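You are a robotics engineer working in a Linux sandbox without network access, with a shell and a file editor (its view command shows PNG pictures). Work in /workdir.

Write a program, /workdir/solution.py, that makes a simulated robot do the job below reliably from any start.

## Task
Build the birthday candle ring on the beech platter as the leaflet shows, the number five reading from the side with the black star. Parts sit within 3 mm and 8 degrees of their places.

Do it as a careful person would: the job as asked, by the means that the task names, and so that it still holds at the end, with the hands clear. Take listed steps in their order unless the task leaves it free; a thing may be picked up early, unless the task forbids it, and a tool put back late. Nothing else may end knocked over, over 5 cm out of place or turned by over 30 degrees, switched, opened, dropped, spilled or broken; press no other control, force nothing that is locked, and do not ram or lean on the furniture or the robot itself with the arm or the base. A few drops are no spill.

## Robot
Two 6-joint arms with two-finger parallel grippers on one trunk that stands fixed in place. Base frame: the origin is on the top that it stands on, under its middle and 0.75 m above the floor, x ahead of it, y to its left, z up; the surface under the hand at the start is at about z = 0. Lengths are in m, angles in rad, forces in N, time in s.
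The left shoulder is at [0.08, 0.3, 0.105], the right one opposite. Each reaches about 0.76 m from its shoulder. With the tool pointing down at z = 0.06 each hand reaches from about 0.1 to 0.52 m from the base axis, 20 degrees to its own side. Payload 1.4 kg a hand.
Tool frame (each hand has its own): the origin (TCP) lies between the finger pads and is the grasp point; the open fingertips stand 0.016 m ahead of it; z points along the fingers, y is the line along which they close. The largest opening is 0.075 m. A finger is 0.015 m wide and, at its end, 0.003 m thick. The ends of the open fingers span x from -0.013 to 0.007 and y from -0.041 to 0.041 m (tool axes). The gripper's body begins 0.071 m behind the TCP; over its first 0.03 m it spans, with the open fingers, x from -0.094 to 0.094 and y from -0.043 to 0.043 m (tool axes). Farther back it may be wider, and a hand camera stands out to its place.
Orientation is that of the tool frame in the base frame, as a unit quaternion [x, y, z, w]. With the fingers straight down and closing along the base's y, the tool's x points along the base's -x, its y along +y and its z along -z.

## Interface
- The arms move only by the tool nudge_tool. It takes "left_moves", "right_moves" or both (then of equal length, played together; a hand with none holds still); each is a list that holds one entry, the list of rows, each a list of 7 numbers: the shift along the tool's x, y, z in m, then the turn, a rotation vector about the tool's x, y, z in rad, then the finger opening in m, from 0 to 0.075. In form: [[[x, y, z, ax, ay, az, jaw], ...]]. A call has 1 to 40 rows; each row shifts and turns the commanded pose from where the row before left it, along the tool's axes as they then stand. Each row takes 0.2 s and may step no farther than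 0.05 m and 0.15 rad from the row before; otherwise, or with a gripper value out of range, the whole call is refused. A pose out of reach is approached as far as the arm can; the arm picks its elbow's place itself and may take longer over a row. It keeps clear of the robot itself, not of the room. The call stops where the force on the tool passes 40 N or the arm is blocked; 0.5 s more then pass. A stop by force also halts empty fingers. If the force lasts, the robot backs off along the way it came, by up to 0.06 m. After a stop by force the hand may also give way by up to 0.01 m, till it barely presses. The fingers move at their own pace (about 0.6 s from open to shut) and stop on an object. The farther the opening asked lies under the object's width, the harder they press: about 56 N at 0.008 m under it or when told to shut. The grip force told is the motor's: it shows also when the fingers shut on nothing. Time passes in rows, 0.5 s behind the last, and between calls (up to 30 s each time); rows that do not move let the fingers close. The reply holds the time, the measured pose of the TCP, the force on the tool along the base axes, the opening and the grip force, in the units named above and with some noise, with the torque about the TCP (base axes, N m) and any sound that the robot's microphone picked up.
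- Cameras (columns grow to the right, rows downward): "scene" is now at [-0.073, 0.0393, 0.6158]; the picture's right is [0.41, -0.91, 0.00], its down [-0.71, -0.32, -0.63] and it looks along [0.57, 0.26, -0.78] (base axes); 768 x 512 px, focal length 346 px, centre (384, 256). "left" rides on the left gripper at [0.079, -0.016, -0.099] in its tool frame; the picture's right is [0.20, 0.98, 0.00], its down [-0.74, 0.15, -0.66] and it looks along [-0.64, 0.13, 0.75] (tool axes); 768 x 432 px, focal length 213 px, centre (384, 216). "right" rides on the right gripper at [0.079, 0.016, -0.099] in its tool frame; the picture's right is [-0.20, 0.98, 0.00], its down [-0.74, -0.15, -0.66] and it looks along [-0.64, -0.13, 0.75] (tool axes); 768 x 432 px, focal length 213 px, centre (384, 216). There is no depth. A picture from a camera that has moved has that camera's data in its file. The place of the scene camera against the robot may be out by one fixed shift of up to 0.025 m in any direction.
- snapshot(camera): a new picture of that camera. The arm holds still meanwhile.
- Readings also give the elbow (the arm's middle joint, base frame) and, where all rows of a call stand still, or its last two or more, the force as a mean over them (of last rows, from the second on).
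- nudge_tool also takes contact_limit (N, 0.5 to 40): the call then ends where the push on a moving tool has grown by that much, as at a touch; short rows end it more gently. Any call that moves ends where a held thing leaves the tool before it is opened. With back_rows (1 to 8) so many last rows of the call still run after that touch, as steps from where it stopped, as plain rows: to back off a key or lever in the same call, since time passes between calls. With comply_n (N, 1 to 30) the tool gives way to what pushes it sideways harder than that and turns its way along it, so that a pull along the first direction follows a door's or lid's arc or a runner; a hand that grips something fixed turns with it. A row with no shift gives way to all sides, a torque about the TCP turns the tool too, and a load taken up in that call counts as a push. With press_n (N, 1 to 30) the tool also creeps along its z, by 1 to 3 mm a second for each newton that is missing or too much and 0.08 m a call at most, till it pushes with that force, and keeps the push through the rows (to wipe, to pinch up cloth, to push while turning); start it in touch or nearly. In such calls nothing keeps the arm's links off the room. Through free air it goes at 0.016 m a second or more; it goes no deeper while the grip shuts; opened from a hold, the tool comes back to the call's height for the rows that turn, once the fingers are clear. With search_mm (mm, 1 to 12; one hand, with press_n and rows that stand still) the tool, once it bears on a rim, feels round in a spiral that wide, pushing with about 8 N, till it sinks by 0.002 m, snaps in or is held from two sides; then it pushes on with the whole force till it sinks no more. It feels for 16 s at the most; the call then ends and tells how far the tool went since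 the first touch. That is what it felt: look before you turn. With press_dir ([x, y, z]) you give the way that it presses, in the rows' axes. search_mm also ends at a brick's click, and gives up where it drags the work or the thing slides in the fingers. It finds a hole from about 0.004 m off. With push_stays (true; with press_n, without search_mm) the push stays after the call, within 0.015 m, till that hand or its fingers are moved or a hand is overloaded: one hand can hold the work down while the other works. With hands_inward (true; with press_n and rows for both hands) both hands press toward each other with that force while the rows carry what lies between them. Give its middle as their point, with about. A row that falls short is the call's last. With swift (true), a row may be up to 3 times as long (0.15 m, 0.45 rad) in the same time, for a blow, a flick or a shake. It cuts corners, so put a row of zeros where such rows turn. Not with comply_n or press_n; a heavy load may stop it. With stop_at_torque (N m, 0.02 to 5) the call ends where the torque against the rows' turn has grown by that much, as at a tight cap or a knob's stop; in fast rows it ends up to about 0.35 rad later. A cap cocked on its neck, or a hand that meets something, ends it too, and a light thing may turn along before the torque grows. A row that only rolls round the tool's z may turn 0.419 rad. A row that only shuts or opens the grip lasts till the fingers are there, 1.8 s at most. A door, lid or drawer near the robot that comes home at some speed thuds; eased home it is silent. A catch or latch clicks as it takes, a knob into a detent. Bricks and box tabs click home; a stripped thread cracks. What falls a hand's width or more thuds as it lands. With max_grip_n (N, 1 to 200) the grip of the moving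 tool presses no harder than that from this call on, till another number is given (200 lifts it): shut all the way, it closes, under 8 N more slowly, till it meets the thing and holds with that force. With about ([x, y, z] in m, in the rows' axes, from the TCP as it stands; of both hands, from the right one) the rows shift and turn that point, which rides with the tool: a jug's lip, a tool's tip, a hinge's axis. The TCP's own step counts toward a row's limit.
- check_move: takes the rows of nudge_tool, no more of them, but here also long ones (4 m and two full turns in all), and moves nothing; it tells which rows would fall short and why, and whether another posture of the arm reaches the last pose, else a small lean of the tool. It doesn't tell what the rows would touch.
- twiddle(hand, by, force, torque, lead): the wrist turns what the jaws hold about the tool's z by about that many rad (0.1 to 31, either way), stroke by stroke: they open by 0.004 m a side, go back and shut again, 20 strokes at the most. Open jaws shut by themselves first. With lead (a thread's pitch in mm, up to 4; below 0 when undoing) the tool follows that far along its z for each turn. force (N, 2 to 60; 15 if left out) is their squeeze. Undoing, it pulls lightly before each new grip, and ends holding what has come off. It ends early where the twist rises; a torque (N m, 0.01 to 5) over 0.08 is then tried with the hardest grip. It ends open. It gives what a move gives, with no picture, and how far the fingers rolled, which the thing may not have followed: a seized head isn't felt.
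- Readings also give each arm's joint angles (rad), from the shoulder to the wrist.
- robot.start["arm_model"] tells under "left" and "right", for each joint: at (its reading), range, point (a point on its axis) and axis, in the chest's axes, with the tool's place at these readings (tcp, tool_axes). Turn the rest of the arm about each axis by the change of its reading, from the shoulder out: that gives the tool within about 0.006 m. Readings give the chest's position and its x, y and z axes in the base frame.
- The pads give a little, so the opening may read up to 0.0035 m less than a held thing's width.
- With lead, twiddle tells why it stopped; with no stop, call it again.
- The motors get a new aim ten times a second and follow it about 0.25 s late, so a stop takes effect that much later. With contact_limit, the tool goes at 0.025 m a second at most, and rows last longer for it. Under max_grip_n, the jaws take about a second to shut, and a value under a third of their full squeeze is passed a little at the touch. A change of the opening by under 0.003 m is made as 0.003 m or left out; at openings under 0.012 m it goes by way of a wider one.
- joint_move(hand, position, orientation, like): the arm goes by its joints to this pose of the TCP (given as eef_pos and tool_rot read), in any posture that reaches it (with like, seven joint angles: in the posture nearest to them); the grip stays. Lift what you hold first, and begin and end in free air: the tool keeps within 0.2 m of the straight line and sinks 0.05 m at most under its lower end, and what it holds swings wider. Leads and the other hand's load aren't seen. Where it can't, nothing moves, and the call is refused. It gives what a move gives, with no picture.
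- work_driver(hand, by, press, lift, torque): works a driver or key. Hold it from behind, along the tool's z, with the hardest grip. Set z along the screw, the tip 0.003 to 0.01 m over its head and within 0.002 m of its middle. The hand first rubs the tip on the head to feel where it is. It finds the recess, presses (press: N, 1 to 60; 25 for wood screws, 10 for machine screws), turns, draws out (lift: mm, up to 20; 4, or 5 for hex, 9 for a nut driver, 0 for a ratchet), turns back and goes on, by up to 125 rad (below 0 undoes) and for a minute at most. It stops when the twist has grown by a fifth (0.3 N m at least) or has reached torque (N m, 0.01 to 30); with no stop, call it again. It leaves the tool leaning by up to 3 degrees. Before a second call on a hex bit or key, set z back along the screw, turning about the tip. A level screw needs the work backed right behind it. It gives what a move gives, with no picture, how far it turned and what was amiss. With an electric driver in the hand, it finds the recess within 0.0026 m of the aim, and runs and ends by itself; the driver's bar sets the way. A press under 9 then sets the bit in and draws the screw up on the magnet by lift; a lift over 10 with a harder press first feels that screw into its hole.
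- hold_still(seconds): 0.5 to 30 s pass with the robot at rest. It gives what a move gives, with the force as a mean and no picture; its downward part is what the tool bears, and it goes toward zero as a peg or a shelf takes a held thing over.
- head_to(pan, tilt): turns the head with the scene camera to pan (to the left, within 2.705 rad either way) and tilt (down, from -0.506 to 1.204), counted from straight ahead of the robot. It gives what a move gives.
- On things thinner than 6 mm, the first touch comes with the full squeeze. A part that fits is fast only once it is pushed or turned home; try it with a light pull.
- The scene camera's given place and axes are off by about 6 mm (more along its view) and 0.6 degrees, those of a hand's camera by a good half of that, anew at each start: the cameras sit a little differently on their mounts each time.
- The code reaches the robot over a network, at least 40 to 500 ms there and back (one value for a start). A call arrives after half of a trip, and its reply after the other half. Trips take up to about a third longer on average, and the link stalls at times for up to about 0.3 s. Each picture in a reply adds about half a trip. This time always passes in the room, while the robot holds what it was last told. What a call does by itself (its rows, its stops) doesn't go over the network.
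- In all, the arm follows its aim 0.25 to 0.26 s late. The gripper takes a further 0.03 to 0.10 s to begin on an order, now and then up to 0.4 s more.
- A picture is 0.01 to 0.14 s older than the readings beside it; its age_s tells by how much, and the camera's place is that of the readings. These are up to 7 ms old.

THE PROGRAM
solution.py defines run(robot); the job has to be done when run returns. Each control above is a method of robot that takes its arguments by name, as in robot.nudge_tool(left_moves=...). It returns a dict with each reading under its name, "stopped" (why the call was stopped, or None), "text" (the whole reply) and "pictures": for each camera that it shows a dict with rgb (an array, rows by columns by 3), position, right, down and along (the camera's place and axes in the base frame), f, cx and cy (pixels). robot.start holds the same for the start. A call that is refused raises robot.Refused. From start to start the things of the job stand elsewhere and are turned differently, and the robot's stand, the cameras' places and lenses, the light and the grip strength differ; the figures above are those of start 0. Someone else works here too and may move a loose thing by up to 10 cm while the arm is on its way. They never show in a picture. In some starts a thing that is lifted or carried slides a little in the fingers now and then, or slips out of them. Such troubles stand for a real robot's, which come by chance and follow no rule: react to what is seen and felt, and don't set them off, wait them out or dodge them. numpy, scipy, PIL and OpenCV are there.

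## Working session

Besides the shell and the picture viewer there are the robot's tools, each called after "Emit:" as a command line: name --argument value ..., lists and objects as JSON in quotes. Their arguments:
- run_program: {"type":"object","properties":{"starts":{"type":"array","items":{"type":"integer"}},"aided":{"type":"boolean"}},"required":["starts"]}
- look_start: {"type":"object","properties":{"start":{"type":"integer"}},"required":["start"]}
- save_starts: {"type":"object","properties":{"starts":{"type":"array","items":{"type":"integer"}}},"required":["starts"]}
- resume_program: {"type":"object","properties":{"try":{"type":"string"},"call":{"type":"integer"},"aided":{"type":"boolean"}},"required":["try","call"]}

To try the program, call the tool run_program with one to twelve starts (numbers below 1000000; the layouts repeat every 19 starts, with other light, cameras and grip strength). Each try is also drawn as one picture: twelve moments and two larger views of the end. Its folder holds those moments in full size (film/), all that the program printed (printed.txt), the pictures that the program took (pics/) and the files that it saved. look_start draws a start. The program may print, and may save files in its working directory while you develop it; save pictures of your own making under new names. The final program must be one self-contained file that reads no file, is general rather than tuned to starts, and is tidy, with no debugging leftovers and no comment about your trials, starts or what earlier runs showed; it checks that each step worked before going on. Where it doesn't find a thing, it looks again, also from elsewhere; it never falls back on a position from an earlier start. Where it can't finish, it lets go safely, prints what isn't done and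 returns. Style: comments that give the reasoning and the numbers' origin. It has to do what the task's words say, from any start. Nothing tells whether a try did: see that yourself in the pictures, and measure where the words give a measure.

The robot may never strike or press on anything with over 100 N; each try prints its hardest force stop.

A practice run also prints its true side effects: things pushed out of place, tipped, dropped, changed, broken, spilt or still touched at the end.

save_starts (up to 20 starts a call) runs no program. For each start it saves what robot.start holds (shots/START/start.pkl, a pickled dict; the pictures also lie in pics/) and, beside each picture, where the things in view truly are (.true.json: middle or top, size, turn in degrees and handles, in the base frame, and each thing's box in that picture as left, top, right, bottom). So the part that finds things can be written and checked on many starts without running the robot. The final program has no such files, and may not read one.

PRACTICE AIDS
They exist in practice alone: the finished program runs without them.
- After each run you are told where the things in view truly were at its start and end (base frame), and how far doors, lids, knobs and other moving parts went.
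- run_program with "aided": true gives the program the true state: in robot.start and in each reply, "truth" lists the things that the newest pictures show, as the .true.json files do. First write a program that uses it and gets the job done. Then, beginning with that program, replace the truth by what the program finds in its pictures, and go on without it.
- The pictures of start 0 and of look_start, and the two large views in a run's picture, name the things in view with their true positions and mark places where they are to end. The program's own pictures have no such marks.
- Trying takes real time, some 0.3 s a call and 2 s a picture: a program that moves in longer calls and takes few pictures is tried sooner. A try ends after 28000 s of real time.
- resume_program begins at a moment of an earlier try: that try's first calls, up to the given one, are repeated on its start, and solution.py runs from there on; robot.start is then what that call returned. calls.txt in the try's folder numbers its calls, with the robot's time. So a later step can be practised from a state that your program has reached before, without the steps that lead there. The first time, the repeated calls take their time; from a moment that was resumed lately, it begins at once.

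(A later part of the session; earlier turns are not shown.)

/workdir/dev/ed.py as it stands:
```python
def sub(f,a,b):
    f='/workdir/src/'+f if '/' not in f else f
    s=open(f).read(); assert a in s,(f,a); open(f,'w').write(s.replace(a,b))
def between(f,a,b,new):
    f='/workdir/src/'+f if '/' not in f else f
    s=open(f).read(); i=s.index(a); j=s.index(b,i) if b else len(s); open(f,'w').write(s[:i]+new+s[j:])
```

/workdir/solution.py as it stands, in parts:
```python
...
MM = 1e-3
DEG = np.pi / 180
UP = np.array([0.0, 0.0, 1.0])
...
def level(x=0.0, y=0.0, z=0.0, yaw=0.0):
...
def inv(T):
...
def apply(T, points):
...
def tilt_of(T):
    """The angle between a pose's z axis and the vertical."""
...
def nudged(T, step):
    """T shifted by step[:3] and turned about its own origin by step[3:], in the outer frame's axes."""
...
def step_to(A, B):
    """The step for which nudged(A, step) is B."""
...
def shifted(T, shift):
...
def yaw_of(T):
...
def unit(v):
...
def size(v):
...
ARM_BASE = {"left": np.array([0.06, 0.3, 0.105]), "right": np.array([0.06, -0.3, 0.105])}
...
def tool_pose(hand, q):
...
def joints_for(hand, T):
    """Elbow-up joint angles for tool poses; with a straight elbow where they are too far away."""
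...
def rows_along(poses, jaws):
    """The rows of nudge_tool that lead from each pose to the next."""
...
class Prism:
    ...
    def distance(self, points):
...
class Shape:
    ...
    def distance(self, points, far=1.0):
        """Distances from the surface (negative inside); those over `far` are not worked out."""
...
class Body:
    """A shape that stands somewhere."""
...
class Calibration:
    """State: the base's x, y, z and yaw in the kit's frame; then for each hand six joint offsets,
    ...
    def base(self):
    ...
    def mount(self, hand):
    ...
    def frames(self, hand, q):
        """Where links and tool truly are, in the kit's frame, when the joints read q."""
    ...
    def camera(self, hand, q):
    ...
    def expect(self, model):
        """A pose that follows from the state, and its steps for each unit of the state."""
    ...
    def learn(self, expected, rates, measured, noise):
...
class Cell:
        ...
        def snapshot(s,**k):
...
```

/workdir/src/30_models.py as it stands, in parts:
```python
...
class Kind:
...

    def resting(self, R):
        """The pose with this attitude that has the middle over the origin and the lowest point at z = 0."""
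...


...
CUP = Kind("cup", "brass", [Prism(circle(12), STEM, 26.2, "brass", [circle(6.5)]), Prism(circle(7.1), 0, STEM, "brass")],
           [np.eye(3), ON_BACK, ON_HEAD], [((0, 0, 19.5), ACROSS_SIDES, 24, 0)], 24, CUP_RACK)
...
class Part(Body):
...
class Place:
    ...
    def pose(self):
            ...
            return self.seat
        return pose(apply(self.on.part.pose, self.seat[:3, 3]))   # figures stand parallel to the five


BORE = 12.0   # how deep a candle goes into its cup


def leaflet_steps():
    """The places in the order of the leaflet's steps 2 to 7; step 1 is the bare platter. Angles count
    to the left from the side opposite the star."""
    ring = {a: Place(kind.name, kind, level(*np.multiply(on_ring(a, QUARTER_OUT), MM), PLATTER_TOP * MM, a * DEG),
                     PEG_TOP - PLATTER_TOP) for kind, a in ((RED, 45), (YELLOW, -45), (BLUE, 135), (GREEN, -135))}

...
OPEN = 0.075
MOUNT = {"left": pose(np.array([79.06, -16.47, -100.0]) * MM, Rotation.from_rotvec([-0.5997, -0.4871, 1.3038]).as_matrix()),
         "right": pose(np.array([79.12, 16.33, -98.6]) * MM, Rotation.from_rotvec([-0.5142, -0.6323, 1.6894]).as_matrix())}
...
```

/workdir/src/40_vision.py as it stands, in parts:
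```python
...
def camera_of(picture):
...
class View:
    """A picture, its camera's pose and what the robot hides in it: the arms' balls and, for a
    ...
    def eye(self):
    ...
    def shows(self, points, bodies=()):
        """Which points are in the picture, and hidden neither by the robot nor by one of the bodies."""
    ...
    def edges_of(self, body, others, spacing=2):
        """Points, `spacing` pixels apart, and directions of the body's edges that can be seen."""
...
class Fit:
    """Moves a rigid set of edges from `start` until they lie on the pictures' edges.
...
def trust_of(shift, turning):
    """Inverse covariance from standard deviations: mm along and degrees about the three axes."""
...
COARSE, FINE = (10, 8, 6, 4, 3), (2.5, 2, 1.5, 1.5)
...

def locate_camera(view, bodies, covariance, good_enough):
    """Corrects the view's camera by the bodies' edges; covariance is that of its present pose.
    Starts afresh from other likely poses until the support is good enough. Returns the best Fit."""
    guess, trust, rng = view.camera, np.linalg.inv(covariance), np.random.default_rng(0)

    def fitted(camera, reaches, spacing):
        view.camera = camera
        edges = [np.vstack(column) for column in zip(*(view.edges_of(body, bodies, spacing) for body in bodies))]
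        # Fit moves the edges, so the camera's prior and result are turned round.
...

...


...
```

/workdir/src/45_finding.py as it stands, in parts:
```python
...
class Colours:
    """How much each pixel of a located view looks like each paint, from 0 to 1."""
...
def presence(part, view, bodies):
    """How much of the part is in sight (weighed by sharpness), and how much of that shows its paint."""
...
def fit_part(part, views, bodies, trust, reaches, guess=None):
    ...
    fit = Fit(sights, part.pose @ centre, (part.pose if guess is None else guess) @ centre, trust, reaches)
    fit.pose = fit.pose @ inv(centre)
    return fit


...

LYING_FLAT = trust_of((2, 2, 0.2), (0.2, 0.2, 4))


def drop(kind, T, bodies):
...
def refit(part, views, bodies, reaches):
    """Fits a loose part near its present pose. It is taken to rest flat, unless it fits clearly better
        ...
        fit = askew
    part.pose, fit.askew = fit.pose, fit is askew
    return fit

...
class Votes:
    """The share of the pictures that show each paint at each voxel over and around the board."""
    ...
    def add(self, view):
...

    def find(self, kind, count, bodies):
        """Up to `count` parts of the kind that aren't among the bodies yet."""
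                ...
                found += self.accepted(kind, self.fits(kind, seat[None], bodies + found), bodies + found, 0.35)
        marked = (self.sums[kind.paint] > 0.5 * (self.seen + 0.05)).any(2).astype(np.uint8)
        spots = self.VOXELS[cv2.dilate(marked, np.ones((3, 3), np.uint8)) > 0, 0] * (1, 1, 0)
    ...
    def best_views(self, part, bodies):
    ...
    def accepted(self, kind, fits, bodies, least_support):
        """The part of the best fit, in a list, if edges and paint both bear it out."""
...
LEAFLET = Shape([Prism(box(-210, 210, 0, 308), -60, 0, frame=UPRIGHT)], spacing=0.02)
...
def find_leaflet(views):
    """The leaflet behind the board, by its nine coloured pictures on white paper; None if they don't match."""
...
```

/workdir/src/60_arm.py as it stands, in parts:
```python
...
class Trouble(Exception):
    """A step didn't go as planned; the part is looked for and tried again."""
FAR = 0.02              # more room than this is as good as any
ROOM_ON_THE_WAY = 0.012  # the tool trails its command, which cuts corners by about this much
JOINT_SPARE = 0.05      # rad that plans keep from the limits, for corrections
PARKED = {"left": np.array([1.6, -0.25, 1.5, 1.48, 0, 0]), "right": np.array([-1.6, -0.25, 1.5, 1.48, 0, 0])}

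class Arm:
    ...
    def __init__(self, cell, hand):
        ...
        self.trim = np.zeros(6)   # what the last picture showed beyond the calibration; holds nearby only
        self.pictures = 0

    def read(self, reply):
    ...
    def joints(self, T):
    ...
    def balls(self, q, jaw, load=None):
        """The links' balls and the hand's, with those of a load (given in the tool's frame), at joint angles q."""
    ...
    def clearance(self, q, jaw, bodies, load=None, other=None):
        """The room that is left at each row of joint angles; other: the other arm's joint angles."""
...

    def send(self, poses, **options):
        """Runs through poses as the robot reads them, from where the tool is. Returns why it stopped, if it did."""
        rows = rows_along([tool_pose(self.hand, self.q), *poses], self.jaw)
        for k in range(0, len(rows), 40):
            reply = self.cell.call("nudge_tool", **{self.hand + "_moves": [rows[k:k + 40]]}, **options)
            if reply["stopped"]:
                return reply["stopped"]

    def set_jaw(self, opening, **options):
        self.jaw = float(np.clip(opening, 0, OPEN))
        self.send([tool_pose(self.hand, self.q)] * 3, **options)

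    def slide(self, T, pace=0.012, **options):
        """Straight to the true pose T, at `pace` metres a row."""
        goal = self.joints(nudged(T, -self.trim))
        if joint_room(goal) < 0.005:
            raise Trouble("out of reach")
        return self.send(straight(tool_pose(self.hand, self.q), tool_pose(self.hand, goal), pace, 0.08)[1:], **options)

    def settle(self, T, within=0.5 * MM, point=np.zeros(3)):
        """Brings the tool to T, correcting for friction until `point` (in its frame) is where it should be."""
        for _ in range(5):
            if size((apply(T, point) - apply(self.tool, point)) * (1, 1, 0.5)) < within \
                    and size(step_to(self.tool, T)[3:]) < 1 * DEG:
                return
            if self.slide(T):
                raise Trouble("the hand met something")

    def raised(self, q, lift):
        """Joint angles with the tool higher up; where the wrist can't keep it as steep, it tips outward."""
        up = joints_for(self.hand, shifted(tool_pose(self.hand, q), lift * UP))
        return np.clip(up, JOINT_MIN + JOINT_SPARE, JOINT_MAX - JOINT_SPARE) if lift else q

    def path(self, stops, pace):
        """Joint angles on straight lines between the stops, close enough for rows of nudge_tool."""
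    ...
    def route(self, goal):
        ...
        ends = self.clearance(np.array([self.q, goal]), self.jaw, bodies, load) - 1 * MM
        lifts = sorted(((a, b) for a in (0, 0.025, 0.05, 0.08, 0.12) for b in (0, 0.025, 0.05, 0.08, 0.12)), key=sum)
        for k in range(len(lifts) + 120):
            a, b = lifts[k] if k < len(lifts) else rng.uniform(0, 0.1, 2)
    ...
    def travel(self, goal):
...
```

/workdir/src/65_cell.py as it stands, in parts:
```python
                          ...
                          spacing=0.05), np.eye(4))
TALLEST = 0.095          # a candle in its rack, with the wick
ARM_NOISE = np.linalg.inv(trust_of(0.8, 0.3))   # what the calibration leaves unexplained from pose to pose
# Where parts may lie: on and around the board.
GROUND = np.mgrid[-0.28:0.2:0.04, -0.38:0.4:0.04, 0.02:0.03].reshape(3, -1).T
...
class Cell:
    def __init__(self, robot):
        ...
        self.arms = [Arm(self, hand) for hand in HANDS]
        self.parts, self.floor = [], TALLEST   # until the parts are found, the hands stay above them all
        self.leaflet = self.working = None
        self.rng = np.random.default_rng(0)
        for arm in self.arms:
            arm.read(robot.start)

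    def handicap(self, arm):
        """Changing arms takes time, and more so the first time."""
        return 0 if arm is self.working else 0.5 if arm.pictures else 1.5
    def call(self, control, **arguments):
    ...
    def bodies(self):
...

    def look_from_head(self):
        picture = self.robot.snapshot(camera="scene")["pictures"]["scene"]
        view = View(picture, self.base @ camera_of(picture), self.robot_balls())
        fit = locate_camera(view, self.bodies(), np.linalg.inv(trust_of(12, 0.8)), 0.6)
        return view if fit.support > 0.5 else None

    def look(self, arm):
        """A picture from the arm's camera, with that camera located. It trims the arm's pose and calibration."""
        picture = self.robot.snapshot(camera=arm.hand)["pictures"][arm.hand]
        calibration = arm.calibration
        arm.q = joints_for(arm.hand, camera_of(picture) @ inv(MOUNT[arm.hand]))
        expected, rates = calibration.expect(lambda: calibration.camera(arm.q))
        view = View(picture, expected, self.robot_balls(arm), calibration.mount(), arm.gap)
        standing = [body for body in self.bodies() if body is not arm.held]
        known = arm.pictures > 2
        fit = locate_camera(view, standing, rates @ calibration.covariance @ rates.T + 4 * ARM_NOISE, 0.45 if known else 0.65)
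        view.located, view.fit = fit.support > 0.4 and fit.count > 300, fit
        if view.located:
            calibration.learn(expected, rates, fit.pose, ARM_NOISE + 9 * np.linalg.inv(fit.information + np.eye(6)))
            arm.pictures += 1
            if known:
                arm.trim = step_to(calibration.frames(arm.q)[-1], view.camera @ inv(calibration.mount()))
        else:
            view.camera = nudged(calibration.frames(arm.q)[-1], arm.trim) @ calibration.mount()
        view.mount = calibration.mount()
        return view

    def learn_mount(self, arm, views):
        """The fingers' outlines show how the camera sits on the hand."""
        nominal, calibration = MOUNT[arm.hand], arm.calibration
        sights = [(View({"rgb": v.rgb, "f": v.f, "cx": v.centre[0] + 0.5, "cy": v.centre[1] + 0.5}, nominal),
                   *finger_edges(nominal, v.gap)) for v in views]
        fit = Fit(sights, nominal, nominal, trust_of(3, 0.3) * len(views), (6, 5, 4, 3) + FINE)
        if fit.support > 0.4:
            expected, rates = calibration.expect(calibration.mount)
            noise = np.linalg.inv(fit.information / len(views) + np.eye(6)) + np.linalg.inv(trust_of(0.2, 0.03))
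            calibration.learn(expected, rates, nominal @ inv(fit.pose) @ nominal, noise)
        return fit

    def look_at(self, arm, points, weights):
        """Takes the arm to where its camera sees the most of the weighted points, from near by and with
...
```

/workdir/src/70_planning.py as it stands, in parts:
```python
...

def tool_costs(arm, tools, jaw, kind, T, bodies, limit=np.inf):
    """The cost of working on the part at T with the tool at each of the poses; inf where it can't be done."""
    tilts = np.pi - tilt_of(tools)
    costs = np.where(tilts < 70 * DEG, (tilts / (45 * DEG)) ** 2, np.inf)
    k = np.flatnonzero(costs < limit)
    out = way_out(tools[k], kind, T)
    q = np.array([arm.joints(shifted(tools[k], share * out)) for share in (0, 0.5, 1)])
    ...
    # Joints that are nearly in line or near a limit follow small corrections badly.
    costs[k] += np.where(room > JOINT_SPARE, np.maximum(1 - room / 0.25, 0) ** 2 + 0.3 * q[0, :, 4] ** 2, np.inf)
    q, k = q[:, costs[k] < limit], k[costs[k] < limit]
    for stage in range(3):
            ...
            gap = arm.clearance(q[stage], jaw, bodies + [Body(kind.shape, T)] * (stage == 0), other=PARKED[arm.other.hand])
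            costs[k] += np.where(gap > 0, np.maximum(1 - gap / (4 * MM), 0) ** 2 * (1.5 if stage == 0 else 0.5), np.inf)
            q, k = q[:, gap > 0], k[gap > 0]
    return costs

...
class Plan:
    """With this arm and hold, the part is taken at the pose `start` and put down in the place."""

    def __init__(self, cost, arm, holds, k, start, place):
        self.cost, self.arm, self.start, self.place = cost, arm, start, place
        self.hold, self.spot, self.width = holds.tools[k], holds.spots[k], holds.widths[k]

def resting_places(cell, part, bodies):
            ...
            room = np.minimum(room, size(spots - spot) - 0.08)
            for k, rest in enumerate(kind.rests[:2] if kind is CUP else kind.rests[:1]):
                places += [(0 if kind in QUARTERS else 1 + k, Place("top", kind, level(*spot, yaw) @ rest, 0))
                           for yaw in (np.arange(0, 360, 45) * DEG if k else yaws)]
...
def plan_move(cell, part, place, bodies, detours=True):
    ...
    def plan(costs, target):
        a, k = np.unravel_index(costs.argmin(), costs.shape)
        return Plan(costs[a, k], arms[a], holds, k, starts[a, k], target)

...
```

```bash
cd /workdir; cp -r src /tmp/src_bak1; cat > /tmp/e.py <<'E'
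exec(open('/workdir/dev/ed.py').read())
# ---- vision: occluders apart from the edge sources
sub('40_vision.py','''def locate_camera(view, bodies, covariance, good_enough):
    """Corrects the view's camera by the bodies' edges; covariance is that of its present pose.
    Starts afresh from other likely poses until the support is good enough. Returns the best Fit."""
    guess, trust, rng = view.camera, np.linalg.inv(covariance), np.random.default_rng(0)
''','''def locate_camera(view, bodies, covariance, good_enough, held=None):
    """Corrects the view's camera by the edges of the bodies that aren't held; covariance is that of its present
    pose. Starts afresh from other likely poses until the support is good enough. Returns the best Fit."""
    guess, trust, rng = view.camera, np.linalg.inv(covariance), np.random.default_rng(0)
    standing = [body for body in bodies if body is not held]
''')
sub('40_vision.py','(view.edges_of(body, bodies, spacing) for body in bodies))]','(view.edges_of(body, bodies, spacing) for body in standing))]')
# ---- models
sub('30_models.py','''    def resting(self, R):''','''    def alike(self, T, like):
        """Of the poses in which the part looks as it does at T, the one that is nearest to `like`."""
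        R = T[:3, :3].T @ like[:3, :3]
        angle, step = np.arctan2(R[1, 0] - R[0, 1], R[0, 0] + R[1, 1]), 2 * np.pi / self.turns
        return T @ level(yaw=angle if self.turns > 2 else step * round(angle / step))

    def resting(self, R):''')
sub('30_models.py','''        return pose(apply(self.on.part.pose, self.seat[:3, 3]))   # figures stand parallel to the five
''','''        return pose(apply(self.on.part.pose, self.seat[:3, 3]))   # figures stand parallel to the five

    @property
    def is_open(self):
        return self.part is None and (self.on is None or self.on.part is not None)

    def takes(self, T):
        """Whether a part at T is in this place: within two thirds of the 3 mm and 8 degrees allowed."""
        miss = step_to(T, self.kind.alike(self.pose, T))
        return size(miss[:3]) < 2 * MM and size(miss[3:]) < 5.3 * DEG
''')
# ---- finding
between('45_finding.py','    def find(self, kind, count, bodies):','        marked = (','''    def find(self, kind, count, bodies, seats):
        """Up to `count` parts of the kind that aren't among the bodies yet. The seats are tried first,
        as wax and brass stand out little from wood."""
        found = []
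        for seat in seats:
            part, others = Part(kind, seat), bodies + found
            fit = fit_part(part, self.best_views(part, others), others, SEATED, (3,) + FINE)
            found += self.accepted(kind, [fit], others, 0.35 if kind.turns > 2 else 0.55)
''')
sub('45_finding.py','''    fit.pose = fit.pose @ inv(centre)
    return fit
''','''    fit.pose, fit.askew = fit.pose @ inv(centre), False
    return fit
''')
sub('45_finding.py','LYING_FLAT = trust_of((2, 2, 0.2), (0.2, 0.2, 4))\n','''LYING_FLAT = trust_of((2, 2, 0.2), (0.2, 0.2, 4))
SEATED = trust_of((0.7, 0.7, 0.2), (0.7, 0.7, 4))   # a part has some play in its hole
''')
sub('45_finding.py','    part.pose, fit.askew = fit.pose, fit is askew\n','    part.pose, fit.askew = part.kind.alike(fit.pose, part.pose), fit is askew\n')
# ---- arm
sub('60_arm.py','''PARKED = {''','''STIFFNESS = 3 / MM       # newtons for each metre that the command lies below what the tool touches
TOUCH = 10              # N; lower contact limits are set off by the joints' friction
PARKED = {''')
sub('60_arm.py','''        self.pictures = 0
''','''        self.pictures, self.cast, self.squeezing = 0, np.zeros(2), False
''')
between('60_arm.py','    def send(self','    def slide(','''    def send(self, poses, **options):
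        """Runs through poses as the robot reads them, from where the tool is. Returns why it stopped, if it did."""
        rows = rows_along([tool_pose(self.hand, self.q), *poses], 0 if self.squeezing else self.jaw)
        for k in range(0, len(rows), 40):
            reply = self.cell.call("nudge_tool", **{self.hand + "_moves": [rows[k:k + 40]]}, **options)
            if self.held and self.gap < self.jaw - 5 * MM:   # the pads give by up to 3.5 mm
                part, self.held = self.held, None
                self.cell.lose(part)
                raise Trouble(f"the {part.kind.name} has slipped out")
            if reply["stopped"]:
                return reply["stopped"]

    def stay(self, rows, **options):
        return self.send([tool_pose(self.hand, self.q)] * rows, **options)

    def shut(self, force):
        self.squeezing = True
        self.stay(3, max_grip_n=force)

    def open(self, opening):
        self.held, self.squeezing, self.jaw = None, False, min(opening, OPEN)
        self.stay(2)

    def press(self, force, rows, **options):
        """Goes straight down, by 3 mm a row or more, until the tool bears on something with this force."""
        below = tool_pose(self.hand, self.joints(nudged(shifted(self.tool, -0.01 * UP), -self.trim)))
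        way = unit((inv(tool_pose(self.hand, self.q)) @ below)[:3, 3])
        self.stay(rows, press_n=force, press_dir=[float(v) for v in way], **options)

    def ease(self, force):
        """Takes back a push of this force."""
        self.slide(shifted(self.tool, force / STIFFNESS * UP))

''')
sub('60_arm.py','''    def settle(self''','''    def feel(self, T):
        """Straight to T, but no farther than a touch. A stop that friction caused lets the next call go on."""
        for _ in range(4):
            before = self.tool
            if not self.slide(T, 0.005, contact_limit=TOUCH):
                return
            if size(step_to(before, self.tool)[:3]) < 1.5 * MM:
                break
        if size(step_to(self.tool, T)[:3]) > 2 * MM:
            raise Trouble("the hand met something")

    def settle(self''')
sub('60_arm.py','''        lifts = sorted(((a, b) for a in (0, 0.025, 0.05, 0.08, 0.12) for b in (0, 0.025, 0.05, 0.08, 0.12)), key=sum)
''','''        heights = (0, 0.025, 0.05, 0.08, 0.12)
        lifts = sorted(((a, b) for a in heights for b in heights),   # tight ends are best left and reached steeply
                       key=lambda pair: sum(pair) + 0.06 * np.sum((ends < ROOM_ON_THE_WAY) & (np.array(pair) == 0)))
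''')
open('/workdir/src/60_arm.py','a').write('''
    def rise(self):
        """Takes the fingertips straight up to above all loose parts."""
        lift = TALLEST + 0.03 - self.tool[2, 3]
        if lift > 0.005:
            self.travel(self.raised(self.q, lift))
''')
sub('60_arm.py','ROOM_ON_THE_WAY = 0.012 ','TALLEST = 0.095         # a candle in its rack, with the wick\nROOM_ON_THE_WAY = 0.012 ')
sub('65_cell.py','TALLEST = 0.095          # a candle in its rack, with the wick\n','')
# ---- cell
sub('65_cell.py','''        self.parts, self.floor = [], TALLEST   # until the parts are found, the hands stay above them all
        self.leaflet = self.working = None
''','''        self.places, self.parts, self.lost = leaflet_steps(), [], []
        self.floor = TALLEST   # while parts are being looked for, the hands stay above them all
        self.leaflet, self.working = UNSEEN_LEAFLET, None
''')
sub('65_cell.py','ARM_NOISE =','UNSEEN_LEAFLET = Body(LEAFLET, level(0.17, -0.05))   # until it is found, it counts as a wall behind the board\nARM_NOISE =')
sub('65_cell.py','''                for arm in self.arms:
                    arm.calibration = Calibration(arm.hand, self.base)
                return view
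''','''                for arm in self.arms:
                    arm.calibration = Calibration(arm.hand, self.base)
                self.working = min(self.arms, key=lambda arm: size(apply(self.base, ARM_BASE[arm.hand])))
                return
''')
between('65_cell.py','    def look_from_head(self):','    def learn_mount(','''    def look_from_head(self):
        picture = self.robot.snapshot(camera="scene")["pictures"]["scene"]
        view = View(picture, self.base @ camera_of(picture), self.robot_balls())
        view.located = locate_camera(view, self.bodies(), np.linalg.inv(trust_of(12, 0.8)), 0.6).support > 0.45
        view.colours = Colours(view, self.bodies(), np.zeros(2))
        return view

    def look(self, arm):
        """A picture from the arm's camera, with that camera located. It trims the arm's pose and calibration,
        and parts that it shows to be gone are struck off."""
        picture = self.robot.snapshot(camera=arm.hand)["pictures"][arm.hand]
        calibration = arm.calibration
        arm.q = joints_for(arm.hand, camera_of(picture) @ inv(MOUNT[arm.hand]))
        expected, rates = calibration.expect(lambda: calibration.camera(arm.q))
        view = View(picture, expected, self.robot_balls(arm), calibration.mount(), arm.gap)
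        known, covariance = arm.pictures > 2, rates @ calibration.covariance @ rates.T + 4 * ARM_NOISE
        fit = locate_camera(view, self.bodies(), covariance, 0.45 if known else 0.65, arm.held)
        view.located = fit.support > 0.4 and fit.count > 300
        if view.located:
            calibration.learn(expected, rates, fit.pose, ARM_NOISE + 9 * np.linalg.inv(fit.information + np.eye(6)))
            arm.pictures += 1
            if known:
                arm.trim = step_to(calibration.frames(arm.q)[-1], view.camera @ inv(calibration.mount()))
        else:
            view.camera = arm.tool @ calibration.mount()
        if arm.held:
            arm.held.pose = arm.tool @ arm.grip
        view.mount, view.colours = calibration.mount(), Colours(view, self.bodies(), arm.cast)
        arm.cast = view.colours.cast
        for part in [part for part in self.parts if view.located and part is not arm.held]:
            sight, paint = presence(part, view, self.bodies())
            if sight > 0.5 and paint < 0.15 and fit_part(part, [view], self.bodies(), SEATED, FINE).support < 0.25:
                self.lose(part)
        return view

    def lose(self, part):
        """Strikes off a part whose pose is no longer known, and what stood on it."""
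        if part in self.parts:
            self.parts.remove(part)
            self.lost.append(part)
        for place in self.places:
            if part.place and place.on is part.place and place.part:
                self.lose(place.part)
        if part.place:
            part.place.part = part.place = None

''')
sub('65_cell.py','''            calibration.learn(expected, rates, nominal @ inv(fit.pose) @ nominal, noise)
        return fit
''','''            calibration.learn(expected, rates, nominal @ inv(fit.pose) @ nominal, noise)
''')
open('/workdir/src/65_cell.py','a').write('''
    def look_round(self, arm, weights, count):
        """Located views of the ground; its weights fall where it has been seen well."""
        views = []
        for _ in range(count + 3):
            view = self.look_at(arm, GROUND, weights)
            weights *= 1 - 0.8 * view.shows(GROUND) * sharpness(view, GROUND)
            views += [view] * view.located
            if len(views) == count:
                break
        return views

    def turn_to(self, arm, weights=None):
        """Parks the other arm. If this one hasn't worked yet, it is calibrated by looking round; returns those views."""
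        if arm is not self.working:
            self.working.travel(PARKED[self.working.hand])
            self.working = arm
        if arm.pictures > 3:
            return []
        arm.jaw = OPEN
        views = self.look_round(arm, np.ones(len(GROUND)) if weights is None else weights, 5)
        if len(views) < 4:
            raise Trouble(f"the {arm.hand} camera can't make out the board")
        self.learn_mount(arm, views)
        return views

    def missing(self):
        kinds = [place.kind for place in self.places]
        for part in self.parts:
            kinds.remove(part.kind)
        return kinds

    def search(self):
        """Looks round, first where parts were last seen and then wherever little has been seen, until all are found."""
        self.working.rise()
        self.floor, votes = TALLEST, Votes({kind.paint for kind in self.missing()})
        weights = 0.1 + np.max([size(GROUND - part.middle) < 0.13 for part in self.lost] + [0 * GROUND[:, 0]], 0)
        try:
            for attempt in range(5):
                arm = self.working
                if attempt:
                    arm = max(self.arms, key=lambda arm: weights @ np.exp(-size(GROUND - apply(self.base, ARM_BASE[arm.hand])) / 0.2))
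                views = self.turn_to(arm, weights) + self.look_round(arm, weights, 3) + [self.look_from_head()]
                for view in views:
                    if view.located:
                        votes.add(view)
                if self.leaflet is UNSEEN_LEAFLET:
                    self.leaflet = find_leaflet(votes.views) or UNSEEN_LEAFLET
                for kind in dict.fromkeys(self.missing()):
                    if kind.paint in votes.sums:
                        self.find(kind, votes)
                if not any(kind.paint in votes.sums for kind in self.missing()):
                    break
        finally:
            self.floor, self.lost = 0, []

    def find(self, kind, votes):
        places = [place for place in self.places if place.kind is kind and place.is_open]
        seats = [place.pose for place in places if self.lost] + kind.seats * (kind.turns > 2)
        for part in votes.find(kind, self.missing().count(kind), self.bodies(), seats):
            self.parts.append(part)
            for place in places:
                if place.takes(part.pose):
                    place.part, part.place = part, place
''')
# ---- planning
sub('70_planning.py','''def tool_costs(arm, tools, jaw, kind, T, bodies, limit=np.inf):
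    """The cost of working on the part at T with the tool at each of the poses; inf where it can't be done."""
    tilts = np.pi - tilt_of(tools)
    costs = np.where(tilts < 70 * DEG, (tilts / (45 * DEG)) ** 2, np.inf)
    k = np.flatnonzero(costs < limit)
''','''def tool_costs(arm, tools, jaw, kind, T, bodies, slack=0.0):
    """The cost of working on the part at T with the tool at each of the poses; inf where it can't be done.
    slack: the share of the safety margins that may be used up."""
    tilts = np.pi - tilt_of(tools)
    costs = np.where(tilts < (70 + 10 * slack) * DEG, (tilts / (45 * DEG)) ** 2, np.inf)
    k = np.flatnonzero(costs < np.inf)
''')
sub('70_planning.py','''    costs[k] += np.where(room > JOINT_SPARE, np''','''    costs[k] += np.where(room > JOINT_SPARE * (1 - slack), np''')
sub('70_planning.py','q[:, costs[k] < limit], k[costs[k] < limit]','q[:, costs[k] < np.inf], k[costs[k] < np.inf]')
sub('70_planning.py','''            costs[k] += np.where(gap > 0, np.maximum(1 - gap / (4 * MM), 0) ** 2 * (1.5 if stage == 0 else 0.5), np.inf)
            q, k = q[:, gap > 0], k[gap > 0]
''','''            free = gap > -2 * MM * slack
            costs[k] += np.where(free, np.maximum(1 - gap / (4 * MM), 0) ** 2 * (1.5 if stage == 0 else 0.5), np.inf)
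            q, k = q[:, free], k[free]
''')
sub('70_planning.py','enumerate(kind.rests[:2] if kind is CUP else kind.rests[:1]):','enumerate(kind.rests[:2] if kind is CUP else kind.rests):')
sub('70_planning.py','(0 if kind in QUARTERS else 1 + k, Place','(0 if kind in QUARTERS else 1 + (k > 0), Place')
sub('70_planning.py','''    """With this arm and hold, the part is taken at the pose `start` and put down in the place."""

    def __init__(self, cost, arm, holds, k, start, place):
        self.cost, self.arm, self.start, self.place = cost, arm, start, place
''','''    """With this arm and hold, the part is taken at the pose `start` and put down in the place."""

    def __init__(self, cost, part, arm, holds, k, start, place):
        self.cost, self.part, self.arm, self.start, self.place = cost, part, arm, start, place
''')
sub('70_planning.py','Plan(costs[a, k], arms[a]','Plan(costs[a, k], part, arms[a]')
E
python3 /tmp/e.py
cat > src/80_handling.py <<'E'


# ======================================================================================
# Taking a part and putting it in. Part, hole and fingers are measured in one picture from
# close by, so that the errors of the camera's own pose drop out.
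# ======================================================================================

GRIP_FORCE = 35       # N; with rubber pads that bears the hardest push fit, 25 N
SEEK_FORCE, SEAT_FORCE, FIRM_FORCE = 6, 14, 27   # N: to find the hole, to seat a part, for a tight fit
CARRY_HEIGHT = 0.025  # over a part's seat: clear of the deepest hole (16 mm) and of a neighbouring quarter (18 mm)


def measure(cell, part, view):
    """Fits a loose part anew. If it isn't where it was, it is struck off."""
    if part in cell.parts:
        others = [body for body in cell.bodies() if body is not part]
        trials = [Part(part.kind, part.pose) for _ in range(2)]
        fits = [refit(trial, [view], others, reaches) for trial, reaches in zip(trials, ((3, 2.5), (8, 6, 4, 3)))]
        k = int(fits[1].support > fits[0].support + 0.1)
        if fits[k].support > 0.45 or fits[k].support > 0.25 and presence(trials[k], view, others)[1] > 0.4:
            part.pose = trials[k].pose
            return
        cell.lose(part)
    raise Trouble(f"the {part.kind.name} isn't where it was")


def in_axes(R, shift, turning):
    """trust_of for standard deviations that are given in the axes R."""
    both = np.kron(np.eye(2), R)
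    return both @ trust_of(shift, turning) @ both.T


def fit_held(cell, arm, view, trust, reaches):
    """A fit of the held part that turns it about the point between the pads."""
    part = arm.held
    pivot = pose(apply(arm.tool, arm.spot))
    fit = Fit([(view, *view.edges_of(part, cell.bodies(), 1.5))], pivot, pivot, trust, reaches)
    fit.pose = fit.pose @ inv(pivot) @ part.pose
    return fit


def set_grip(arm, T):
    arm.held.pose, arm.grip = T, inv(arm.tool) @ T


def measure_standing(cell, arm, view):
    """Measures a held part that bears on something: its height is known, so one picture tells the rest."""
    fit = fit_held(cell, arm, view, trust_of((2, 2, 0.25), (2, 2, 5)), (4, 3) + FINE)
    if fit.support > 0.25:
        set_grip(arm, fit.pose)


def measure_carried(cell, arm, view):
    """Measures a part in the air. One camera tells distance badly, so the grip known from taking it
    is only trimmed, unless the part has clearly slid between the pads."""
    axes = arm.tool[:3, :3]
    fit = fit_held(cell, arm, view, in_axes(axes, 0.25, 0.6), FINE[1:])
    slid = fit_held(cell, arm, view, in_axes(axes, (3, 0.4, 4), (1, 10, 1)), COARSE + FINE)
    if slid.support > fit.support + 0.1:
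        fit = slid
    if fit.support > 0.25:
        set_grip(arm, fit.pose)


def measure_carrier(cell, place, view):
    """Fits the quarter or cup that a part goes into."""
    if place.on:
        carrier = place.on.part
        if carrier is None:
            raise Trouble(f"the {place.on.name} isn't in its place")
        fit = fit_part(carrier, [view], cell.bodies(), trust_of((0.7, 0.7, 0.05), (0.05, 0.05, 0.5)), FINE)
        if fit.support > 0.3:
            carrier.pose = fit.pose


def take(cell, plan):
    arm, part, kind = plan.arm, plan.part, plan.part.kind
    cell.turn_to(arm)
    part.pose, arm.jaw = plan.start, plan.width + PLAY
    out = way_out(part.pose @ plan.hold, kind, part.pose)
    arm.travel(arm.joints(shifted(part.pose @ plan.hold, out)))
    measure(cell, part, cell.look(arm))
    moved = step_to(plan.start, part.pose)
    tool = part.pose @ plan.hold
    if size(moved[:3]) > 6 * MM or size(moved[3:]) > 10 * DEG or \
            tool_costs(arm, tool[None], arm.jaw, kind, part.pose, cell.obstacles(part), 0.7)[0] == np.inf:
        raise Trouble(f"the {kind.name} lies otherwise than it seemed")
    arm.settle(shifted(tool, out), 1.5 * MM)
    arm.feel(tool)
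    arm.settle(tool, 1 * MM)
    arm.shut(GRIP_FORCE)
    if not -4.5 * MM < arm.gap - plan.width < 2.5 * MM:
        arm.open(plan.width + PLAY)
        arm.slide(shifted(tool, out))
        raise Trouble(f"the fingers didn't close on the {kind.name} as they should")
    # The pads have drawn the part into the middle between them.
    arm.held, arm.spot, arm.jaw = part, plan.spot, plan.width
    across = arm.tool[:3, 1]
    set_grip(arm, shifted(part.pose, across * (across @ (apply(arm.tool, plan.spot) - apply(tool, plan.spot)))))
    height = part.pose[2, 3]
    view = cell.look(arm)
    set_grip(arm, shifted(part.pose, (height - part.pose[2, 3]) * UP))
    measure_standing(cell, arm, view)
    if arm.slide(shifted(arm.tool, CARRY_HEIGHT * UP), 0.006):
        raise Trouble(f"the {kind.name} doesn't come up")


def best_spin(cell, arm, place):
    """The cost and pose of the held part's best way to stand in the place, with the grip as it truly is."""
    poses = place.pose @ place.kind.spins
    costs = tool_costs(arm, poses @ inv(arm.grip), arm.jaw + PLAY, place.kind, poses[0], cell.obstacles(), 0.7)
    return costs.min(), poses[costs.argmin()]


def put(cell, arm, place):
    part, kind = arm.held, arm.held.kind

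    def home():
        return kind.alike(place.pose, spin)

    def tool_at(height):
        return shifted(home(), height * UP) @ inv(arm.grip)

    def height():
        return part.pose[2, 3] - home()[2, 3]

    for _ in range(3):
        cost, spin = best_spin(cell, arm, place)
        if cost == np.inf:
            raise Trouble(f"the {kind.name} can't be put down as it is held")
        arm.travel(arm.joints(tool_at(CARRY_HEIGHT)))
        view, grip = cell.look(arm), arm.grip
        measure_carried(cell, arm, view)
        measure_carrier(cell, place, view)
        slid = step_to(grip, arm.grip)
        if size(slid[:3]) < 2 * MM and size(slid[3:]) < 3 * DEG:
            break
    arm.settle(tool_at(CARRY_HEIGHT), 0.7 * MM, arm.grip[:3, 3])
    arm.feel(tool_at(place.depth + 4 * MM))
    for attempt in range(6):
        view = cell.look(arm)
        measure_carried(cell, arm, view)
        measure_carrier(cell, place, view)
        arm.settle(tool_at(place.depth + 2 * MM), 0.3 * MM, arm.grip[:3, 3])
        force = SEEK_FORCE
        arm.press(force, 3 + int(place.depth / (3 * MM)))
        if height() > max(place.depth - 3 * MM, 3 * MM):   # on the rim
            view = cell.look(arm)
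            measure_carrier(cell, place, view)
            set_grip(arm, shifted(part.pose, (place.depth - height()) * UP))
            measure_standing(cell, arm, view)
            if attempt > 1:
                force = SEAT_FORCE
                arm.press(force, 5, search_mm=3)
        if height() < place.depth - 3 * MM:
            for force in (SEAT_FORCE, FIRM_FORCE):
                arm.press(force, 5)
                if height() < 1 * MM:
                    break
        arm.ease(force)
        if height() < 3 * MM:
            return release(cell, arm, place, home())
        arm.slide(tool_at(place.depth + 4 * MM))
    raise Trouble(f"the {kind.name} doesn't go in")


def release(cell, arm, place, home):
    """Lets go, draws back and sees whether the part stands in the place."""
    part = arm.held
    arm.open(arm.jaw + PLAY)
    part.pose = home
    arm.slide(shifted(arm.tool, way_out(arm.tool, part.kind, home)), 0.008)
    view = cell.look(arm)
    if place not in cell.places:
        return measure(cell, part, view)
    measure_carrier(cell, place, view)
    if part in cell.parts:
        fit = fit_part(part, [view], cell.bodies(), trust_of((0.3, 0.3, 3), (1, 1, 4)), (4, 3) + FINE)
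        if fit.support > 0.3 and place.takes(fit.pose):
            part.pose = fit_part(part, [view], cell.bodies(), trust_of((0.7, 0.7, 0.1), (0.2, 0.2, 3)), FINE).pose
            place.part, part.place = part, place
            return
        cell.lose(part)
    raise Trouble(f"the {place.name} doesn't stand as it should")


def let_go(cell, arm):
    """Frees a hand after trouble: a held part is put in its rack or on the top, if need be just where it is."""
    part = arm.held
    if part:
        places = resting_places(cell, part, cell.obstacles())
        for _, place in sorted(((cost + best_spin(cell, arm, place)[0], place) for cost, place in places), key=lambda p: p[0])[:2]:
            try:
                if arm.held:
                    arm.slide(shifted(arm.tool, 0.01 * UP))
                    put(cell, arm, place)
            except Trouble:
                continue
    if arm.held:
        arm.press(SEEK_FORCE, 30)
        arm.ease(SEEK_FORCE)
        cell.lose(part)
    if arm.squeezing:
        arm.open(arm.jaw + PLAY)
    if cell.clearance(arm.balls(arm.q, arm.jaw)[1], cell.obstacles()) < 4 * MM:
        arm.send(tool_pose(arm.hand, arm.path([arm.q, arm.raised(arm.q, 0.03)], 0.008)))


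# ======================================================================================
# The job
# ======================================================================================

def choose(cell, place):
    """The next move toward filling the place: of the handiest part of its kind, or of a part that is in the way."""
    loose = [part for part in cell.parts if not part.place]
    fitting = [part for part in loose if part.kind is place.kind]
    if not fitting:
        raise Trouble(f"no {place.kind.name} is to be seen")
    skin = apply(place.pose, place.kind.skin)
    blocking = [part for part in loose if part.distance(skin, 0.01).min() < 2 * MM]
    fitting = [part for part in fitting if all(other is part for other in blocking)]
    for detours in (False, True):
        plans = [plan_move(cell, part, place, cell.obstacles(part), detours) for part in fitting]
        plans = [plan for plan in plans if plan and (detours or plan.cost < 2 * REGRASP_COST + 1)]
        if plans:
            return min(plans, key=lambda plan: plan.cost)
    ends = [place.pose[:3, 3]] + [part.middle for part in fitting]
    for part in blocking or sorted((part for part in loose if part not in fitting),
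                                   key=lambda part: size(ends - part.middle).min())[:3]:
        plan = plan_move(cell, part, None, cell.obstacles(part))
        if plan:
            return plan
    raise Trouble(f"the hands can't get at the {place.kind.name}")


def fill(cell, place):
    """One attempt at one move toward filling the place."""
    try:
        if cell.lost or not any(part.kind is place.kind and not part.place for part in cell.parts):
            return cell.search()
        plan = choose(cell, place)
        take(cell, plan)
        put(cell, plan.arm, plan.place)
    except Trouble as trouble:
        print(f"{place.name}: {trouble}")
        let_go(cell, cell.working)


def build(cell):
    attempts = {place: 0 for place in cell.places}
    cell.find_kit()
    while True:
        place = next((place for place in cell.places if not place.part), None)
        if place is None or attempts[place] == 14:
            return
        attempts[place] += 1
        fill(cell, place)
E
cat > src/90_run.py <<'E'


def run(robot):
    cell = Cell(robot)
    try:
        build(cell)
        cell.working.travel(PARKED[cell.working.hand])
    except (Trouble, robot.Refused) as trouble:
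        print("stopped:", trouble)
    undone = [place.name for place in cell.places if not place.part]
    print("not done: " + ", ".join(undone) if undone else "the ring is built")
E
cat > dev/debug.py <<'E'


# ---- development only: logging ----
import time, traceback, builtins, pickle
_L = open('log.txt', 'w'); _S = dict(n=0, pic=0, t=0, view=None)
np.set_printoptions(precision=1, suppress=True, linewidth=200)
def _log(*a): builtins.print(*a, file=_L, flush=True)
def print(*a):
    _log('!!', *a); builtins.print(_S['n'], *a)
def _st(s): return '%s %s' % (s[:3] * 1e3, s[3:] / DEG)
_call = Cell.call
def _c(self, control, **k):
    r = _call(self, control, **k); _S['n'] += 1; _S['t'] = r['time_s']
    h = 'right' if 'right_moves' in k else 'left'; a = self.arms[h == 'right']
    o = {x: v for x, v in k.items() if 'moves' not in x and x != 'press_dir'}
    _log('   c%d t%.0f %s rows%d %s tool%s%s gap%.1f F%s %s %s' % (_S['n'], r['time_s'], h[0], len(k.get(h + '_moves', [[]])[0]), o or '', a.tool[:3, 3] * 1e3,
         ' foot%s' % (a.held.pose[:3, 3] * 1e3) if a.held else '', a.gap * 1e3, a.force, (r['stopped'] or '')[:110], r.get('sound', '')))
    if 'search_mm' in k: _log('   ', r['text'].split('time_s')[0])
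    return r
Cell.call = _c
_loc = locate_camera
def locate_camera(view, *a):
    f = _loc(view, *a); view.fit = f; return f
def _wl(fn):
    def g(self, *a):
        t = time.process_time(); v = fn(self, *a); _S['n'] += 1; _S['pic'] += 1; _S['view'] = v; v.number = _S['pic']
        _log('  look c%d p%d sup%.2f n%d blur%.2f %s cpu%.1f' % (_S['n'], _S['pic'], v.fit.support, v.fit.count, v.blur, 'trim ' + _st(a[0].trim) if a else 'head', time.process_time() - t), '' if v.located else 'NOT LOCATED')
        _V.append(dict(number=v.number, call=_S['n'], camera=v.camera, balls=v.balls, mount=v.mount, gap=v.gap, located=v.located, cast=v.colours.cast,
                       parts=[(p.kind.name, p.pose) for p in self.parts], held=[self.parts.index(x.held) for x in self.arms if x.held]))
        return v
    return g
_V = []
Cell.look, Cell.look_from_head = _wl(Cell.look), _wl(Cell.look_from_head)
_fk = Cell.find_kit
def _f(self):
    _fk(self); _S['n'] += 1; _S['pic'] += 1; _log('kit', self.base[:2, 3] * 1e3, yaw_of(self.base) / DEG)
Cell.find_kit = _f
_lose = Cell.lose
def _l(self, part):
    _log('LOSE', part.kind.name, part.middle * 1e3, part.place and part.place.name); _lose(self, part)
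Cell.lose = _l
_search = Cell.search
def _s(self):
    _log('SEARCH', [k.name for k in self.missing()]); old = list(self.parts); t = time.process_time(); _search(self)
    for p in self.parts:
        if p not in old: _log('  found', p.kind.name, p.middle * 1e3, 'tilt %.0f yaw %.0f sup %.2f paint %.2f' % (tilt_of(p.pose) / DEG, yaw_of(p.pose) / DEG, p.fit.support, p.paint), p.place and p.place.name)
    _log('  still missing', [k.name for k in self.missing()], 'leaflet', self.leaflet.pose[:2, 3] * 1e3, 'cpu %.0f' % (time.process_time() - t))
Cell.search = _s
_fits = []
_Fit = Fit.__init__
def _fi(self, *a):
    _Fit(self, *a); _fits.append(self)
Fit.__init__ = _fi
def _wm(fn, who):
    def g(cell, x, view, *a):
        p = who(x)
        if p is None: return fn(cell, x, view, *a)
        T = p.pose; del _fits[:]
        try: return fn(cell, x, view, *a)
        finally:
            _log('  ' + fn.__name__, p.kind.name, _st(step_to(T, p.pose)), 'sup', ' '.join('%.2f' % f.support for f in _fits), 'n', _fits[-1].count if _fits else 0, 'at', p.pose[:3, 3] * 1e3, 'tilt %.1f' % (tilt_of(p.pose) / DEG))
            _V[-1]['parts'] = [(q.kind.name, q.pose) for q in cell.parts]
    return g
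measure = _wm(measure, lambda p: p); measure_standing = _wm(measure_standing, lambda a: a.held); measure_carried = _wm(measure_carried, lambda a: a.held)
measure_carrier = _wm(measure_carrier, lambda pl: pl.on and pl.on.part)
_take, _put, _release = take, put, release
def take(cell, plan):
    T = plan.start @ plan.hold
    _log('TAKE', plan.part.kind.name, plan.part.middle * 1e3, '->', plan.place.name, plan.arm.hand, 'cost %.1f tooltilt %.0f' % (plan.cost, 180 - tilt_of(T) / DEG), 'spot', plan.spot * 1e3, 'grip', apply(plan.hold, plan.spot) * 1e3, 'cpu %.0f' % time.process_time())
    _take(cell, plan)
def put(cell, arm, place):
    _log('PUT', place.name, place.pose[:3, 3] * 1e3, 'rim %.1f' % ((place.pose[2, 3] + place.depth) * 1e3)); _put(cell, arm, place)
def release(cell, arm, place, home):
    p = arm.held; _log('RELEASE held-home', _st(step_to(home, p.pose)))
    try: _release(cell, arm, place, home)
    finally: _log('  released', place.name, [('%.2f' % f.support, _st(step_to(home, f.pose))) for f in _fits[-2:] if f.pose is not None])
_run = run
def run(robot):
    try: _run(robot)
    except Exception: _log(traceback.format_exc()); builtins.print(traceback.format_exc()[-600:])
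    pickle.dump(_V, open('views.pkl', 'wb')); builtins.print('calls', _S['n'], 'pics', _S['pic'], 'time', _S['t'], 'cpu %.0f' % time.process_time())
E
cat > dev/build.sh <<'E'
cd /workdir; if [ "$1" = clean ]; then cat src/*.py > solution.py; else cat src/*.py dev/debug.py > solution.py; fi; python3 -c "import ast;ast.parse(open('solution.py').read())"; python3 -m pyflakes solution.py 2>/dev/null; wc -l solution.py
E
sh dev/build.sh
```

```text
2017 solution.py
```

Emit:
run_program --starts '[40]'

```text
start 40: the program ran to its end; ended at 1137 s after 695 calls; force stops 0; side effects: none; picture: runs/011_start40/film.png
truly, at the start (base frame, m): beech platter middle [0.315, 0.366, 0.026], turned -89.0 degrees; red ring quarter middle [0.334, 0.131, 0.02], turned -89.0 degrees; yellow ring quarter middle [0.402, 0.603, 0.02], turned -89.0 degrees; green ring quarter middle [0.322, 0.601, 0.02], turned -89.0 degrees; blue ring quarter middle [0.414, 0.133, 0.02], turned -89.0 degrees; candle cup middle [0.16, 0.495, 0.024], turned 175.0 degrees; birthday candle middle [0.253, 0.224, 0.047], turned -89.0 degrees; candle cup middle [0.132, 0.606, 0.013], turned 126.0 degrees; birthday candle middle [0.254, 0.18, 0.047], turned -89.0 degrees; candle cup middle [0.2, 0.573, 0.024], turned -89.0 degrees; birthday candle middle [0.255, 0.136, 0.047], turned -89.0 degrees; candle cup middle [0.094, 0.667, 0.013], turned -98.0 degrees; birthday candle middle [0.256, 0.092, 0.047], turned -89.0 degrees; candle cup middle [0.087, 0.463, 0.013], turned -150.0 degrees; birthday candle middle [0.257, 0.048, 0.047], turned -89.0 degrees; heart figure middle [0.188, 0.193, 0.034], turned -89.0 degrees
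truly, at the end (base frame, m): beech platter middle [0.317, 0.366, 0.026], turned -89.0 degrees; red ring quarter middle [0.367, 0.42, 0.038], turned -44.0 degrees; yellow ring quarter middle [0.37, 0.316, 0.038], turned -134.0 degrees; green ring quarter middle [0.266, 0.313, 0.038], turned 137.0 degrees; blue ring quarter middle [0.263, 0.417, 0.038], turned 47.0 degrees; candle cup middle [0.392, 0.4, 0.05], turned 33.0 degrees; birthday candle middle [0.35, 0.292, 0.085], turned 16.0 degrees; candle cup middle [0.347, 0.444, 0.05], turned -34.0 degrees; birthday candle middle [0.347, 0.444, 0.085], turned -44.0 degrees; candle cup middle [0.241, 0.333, 0.05], turned 108.0 degrees; birthday candle middle [0.395, 0.336, 0.085], turned -59.0 degrees; candle cup middle [0.35, 0.291, 0.05], turned 149.0 degrees; birthday candle middle [0.242, 0.333, 0.085], turned 2.0 degrees; candle cup middle [0.395, 0.336, 0.05], turned -55.0 degrees; birthday candle middle [0.392, 0.4, 0.085], turned 31.0 degrees; heart figure middle [0.283, 0.442, 0.06], turned 90.0 degrees
74 yellow quarter: the yellow quarter doesn't stand as it should
206 five: the five doesn't go in
278 cup at 22.5 degrees: the cup at 22.5 degrees doesn't stand as it should
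303 cup at 22.5 degrees: the hand met something
695 the ring is built
calls 695 pics 162 time 1136.8 cpu 168
```

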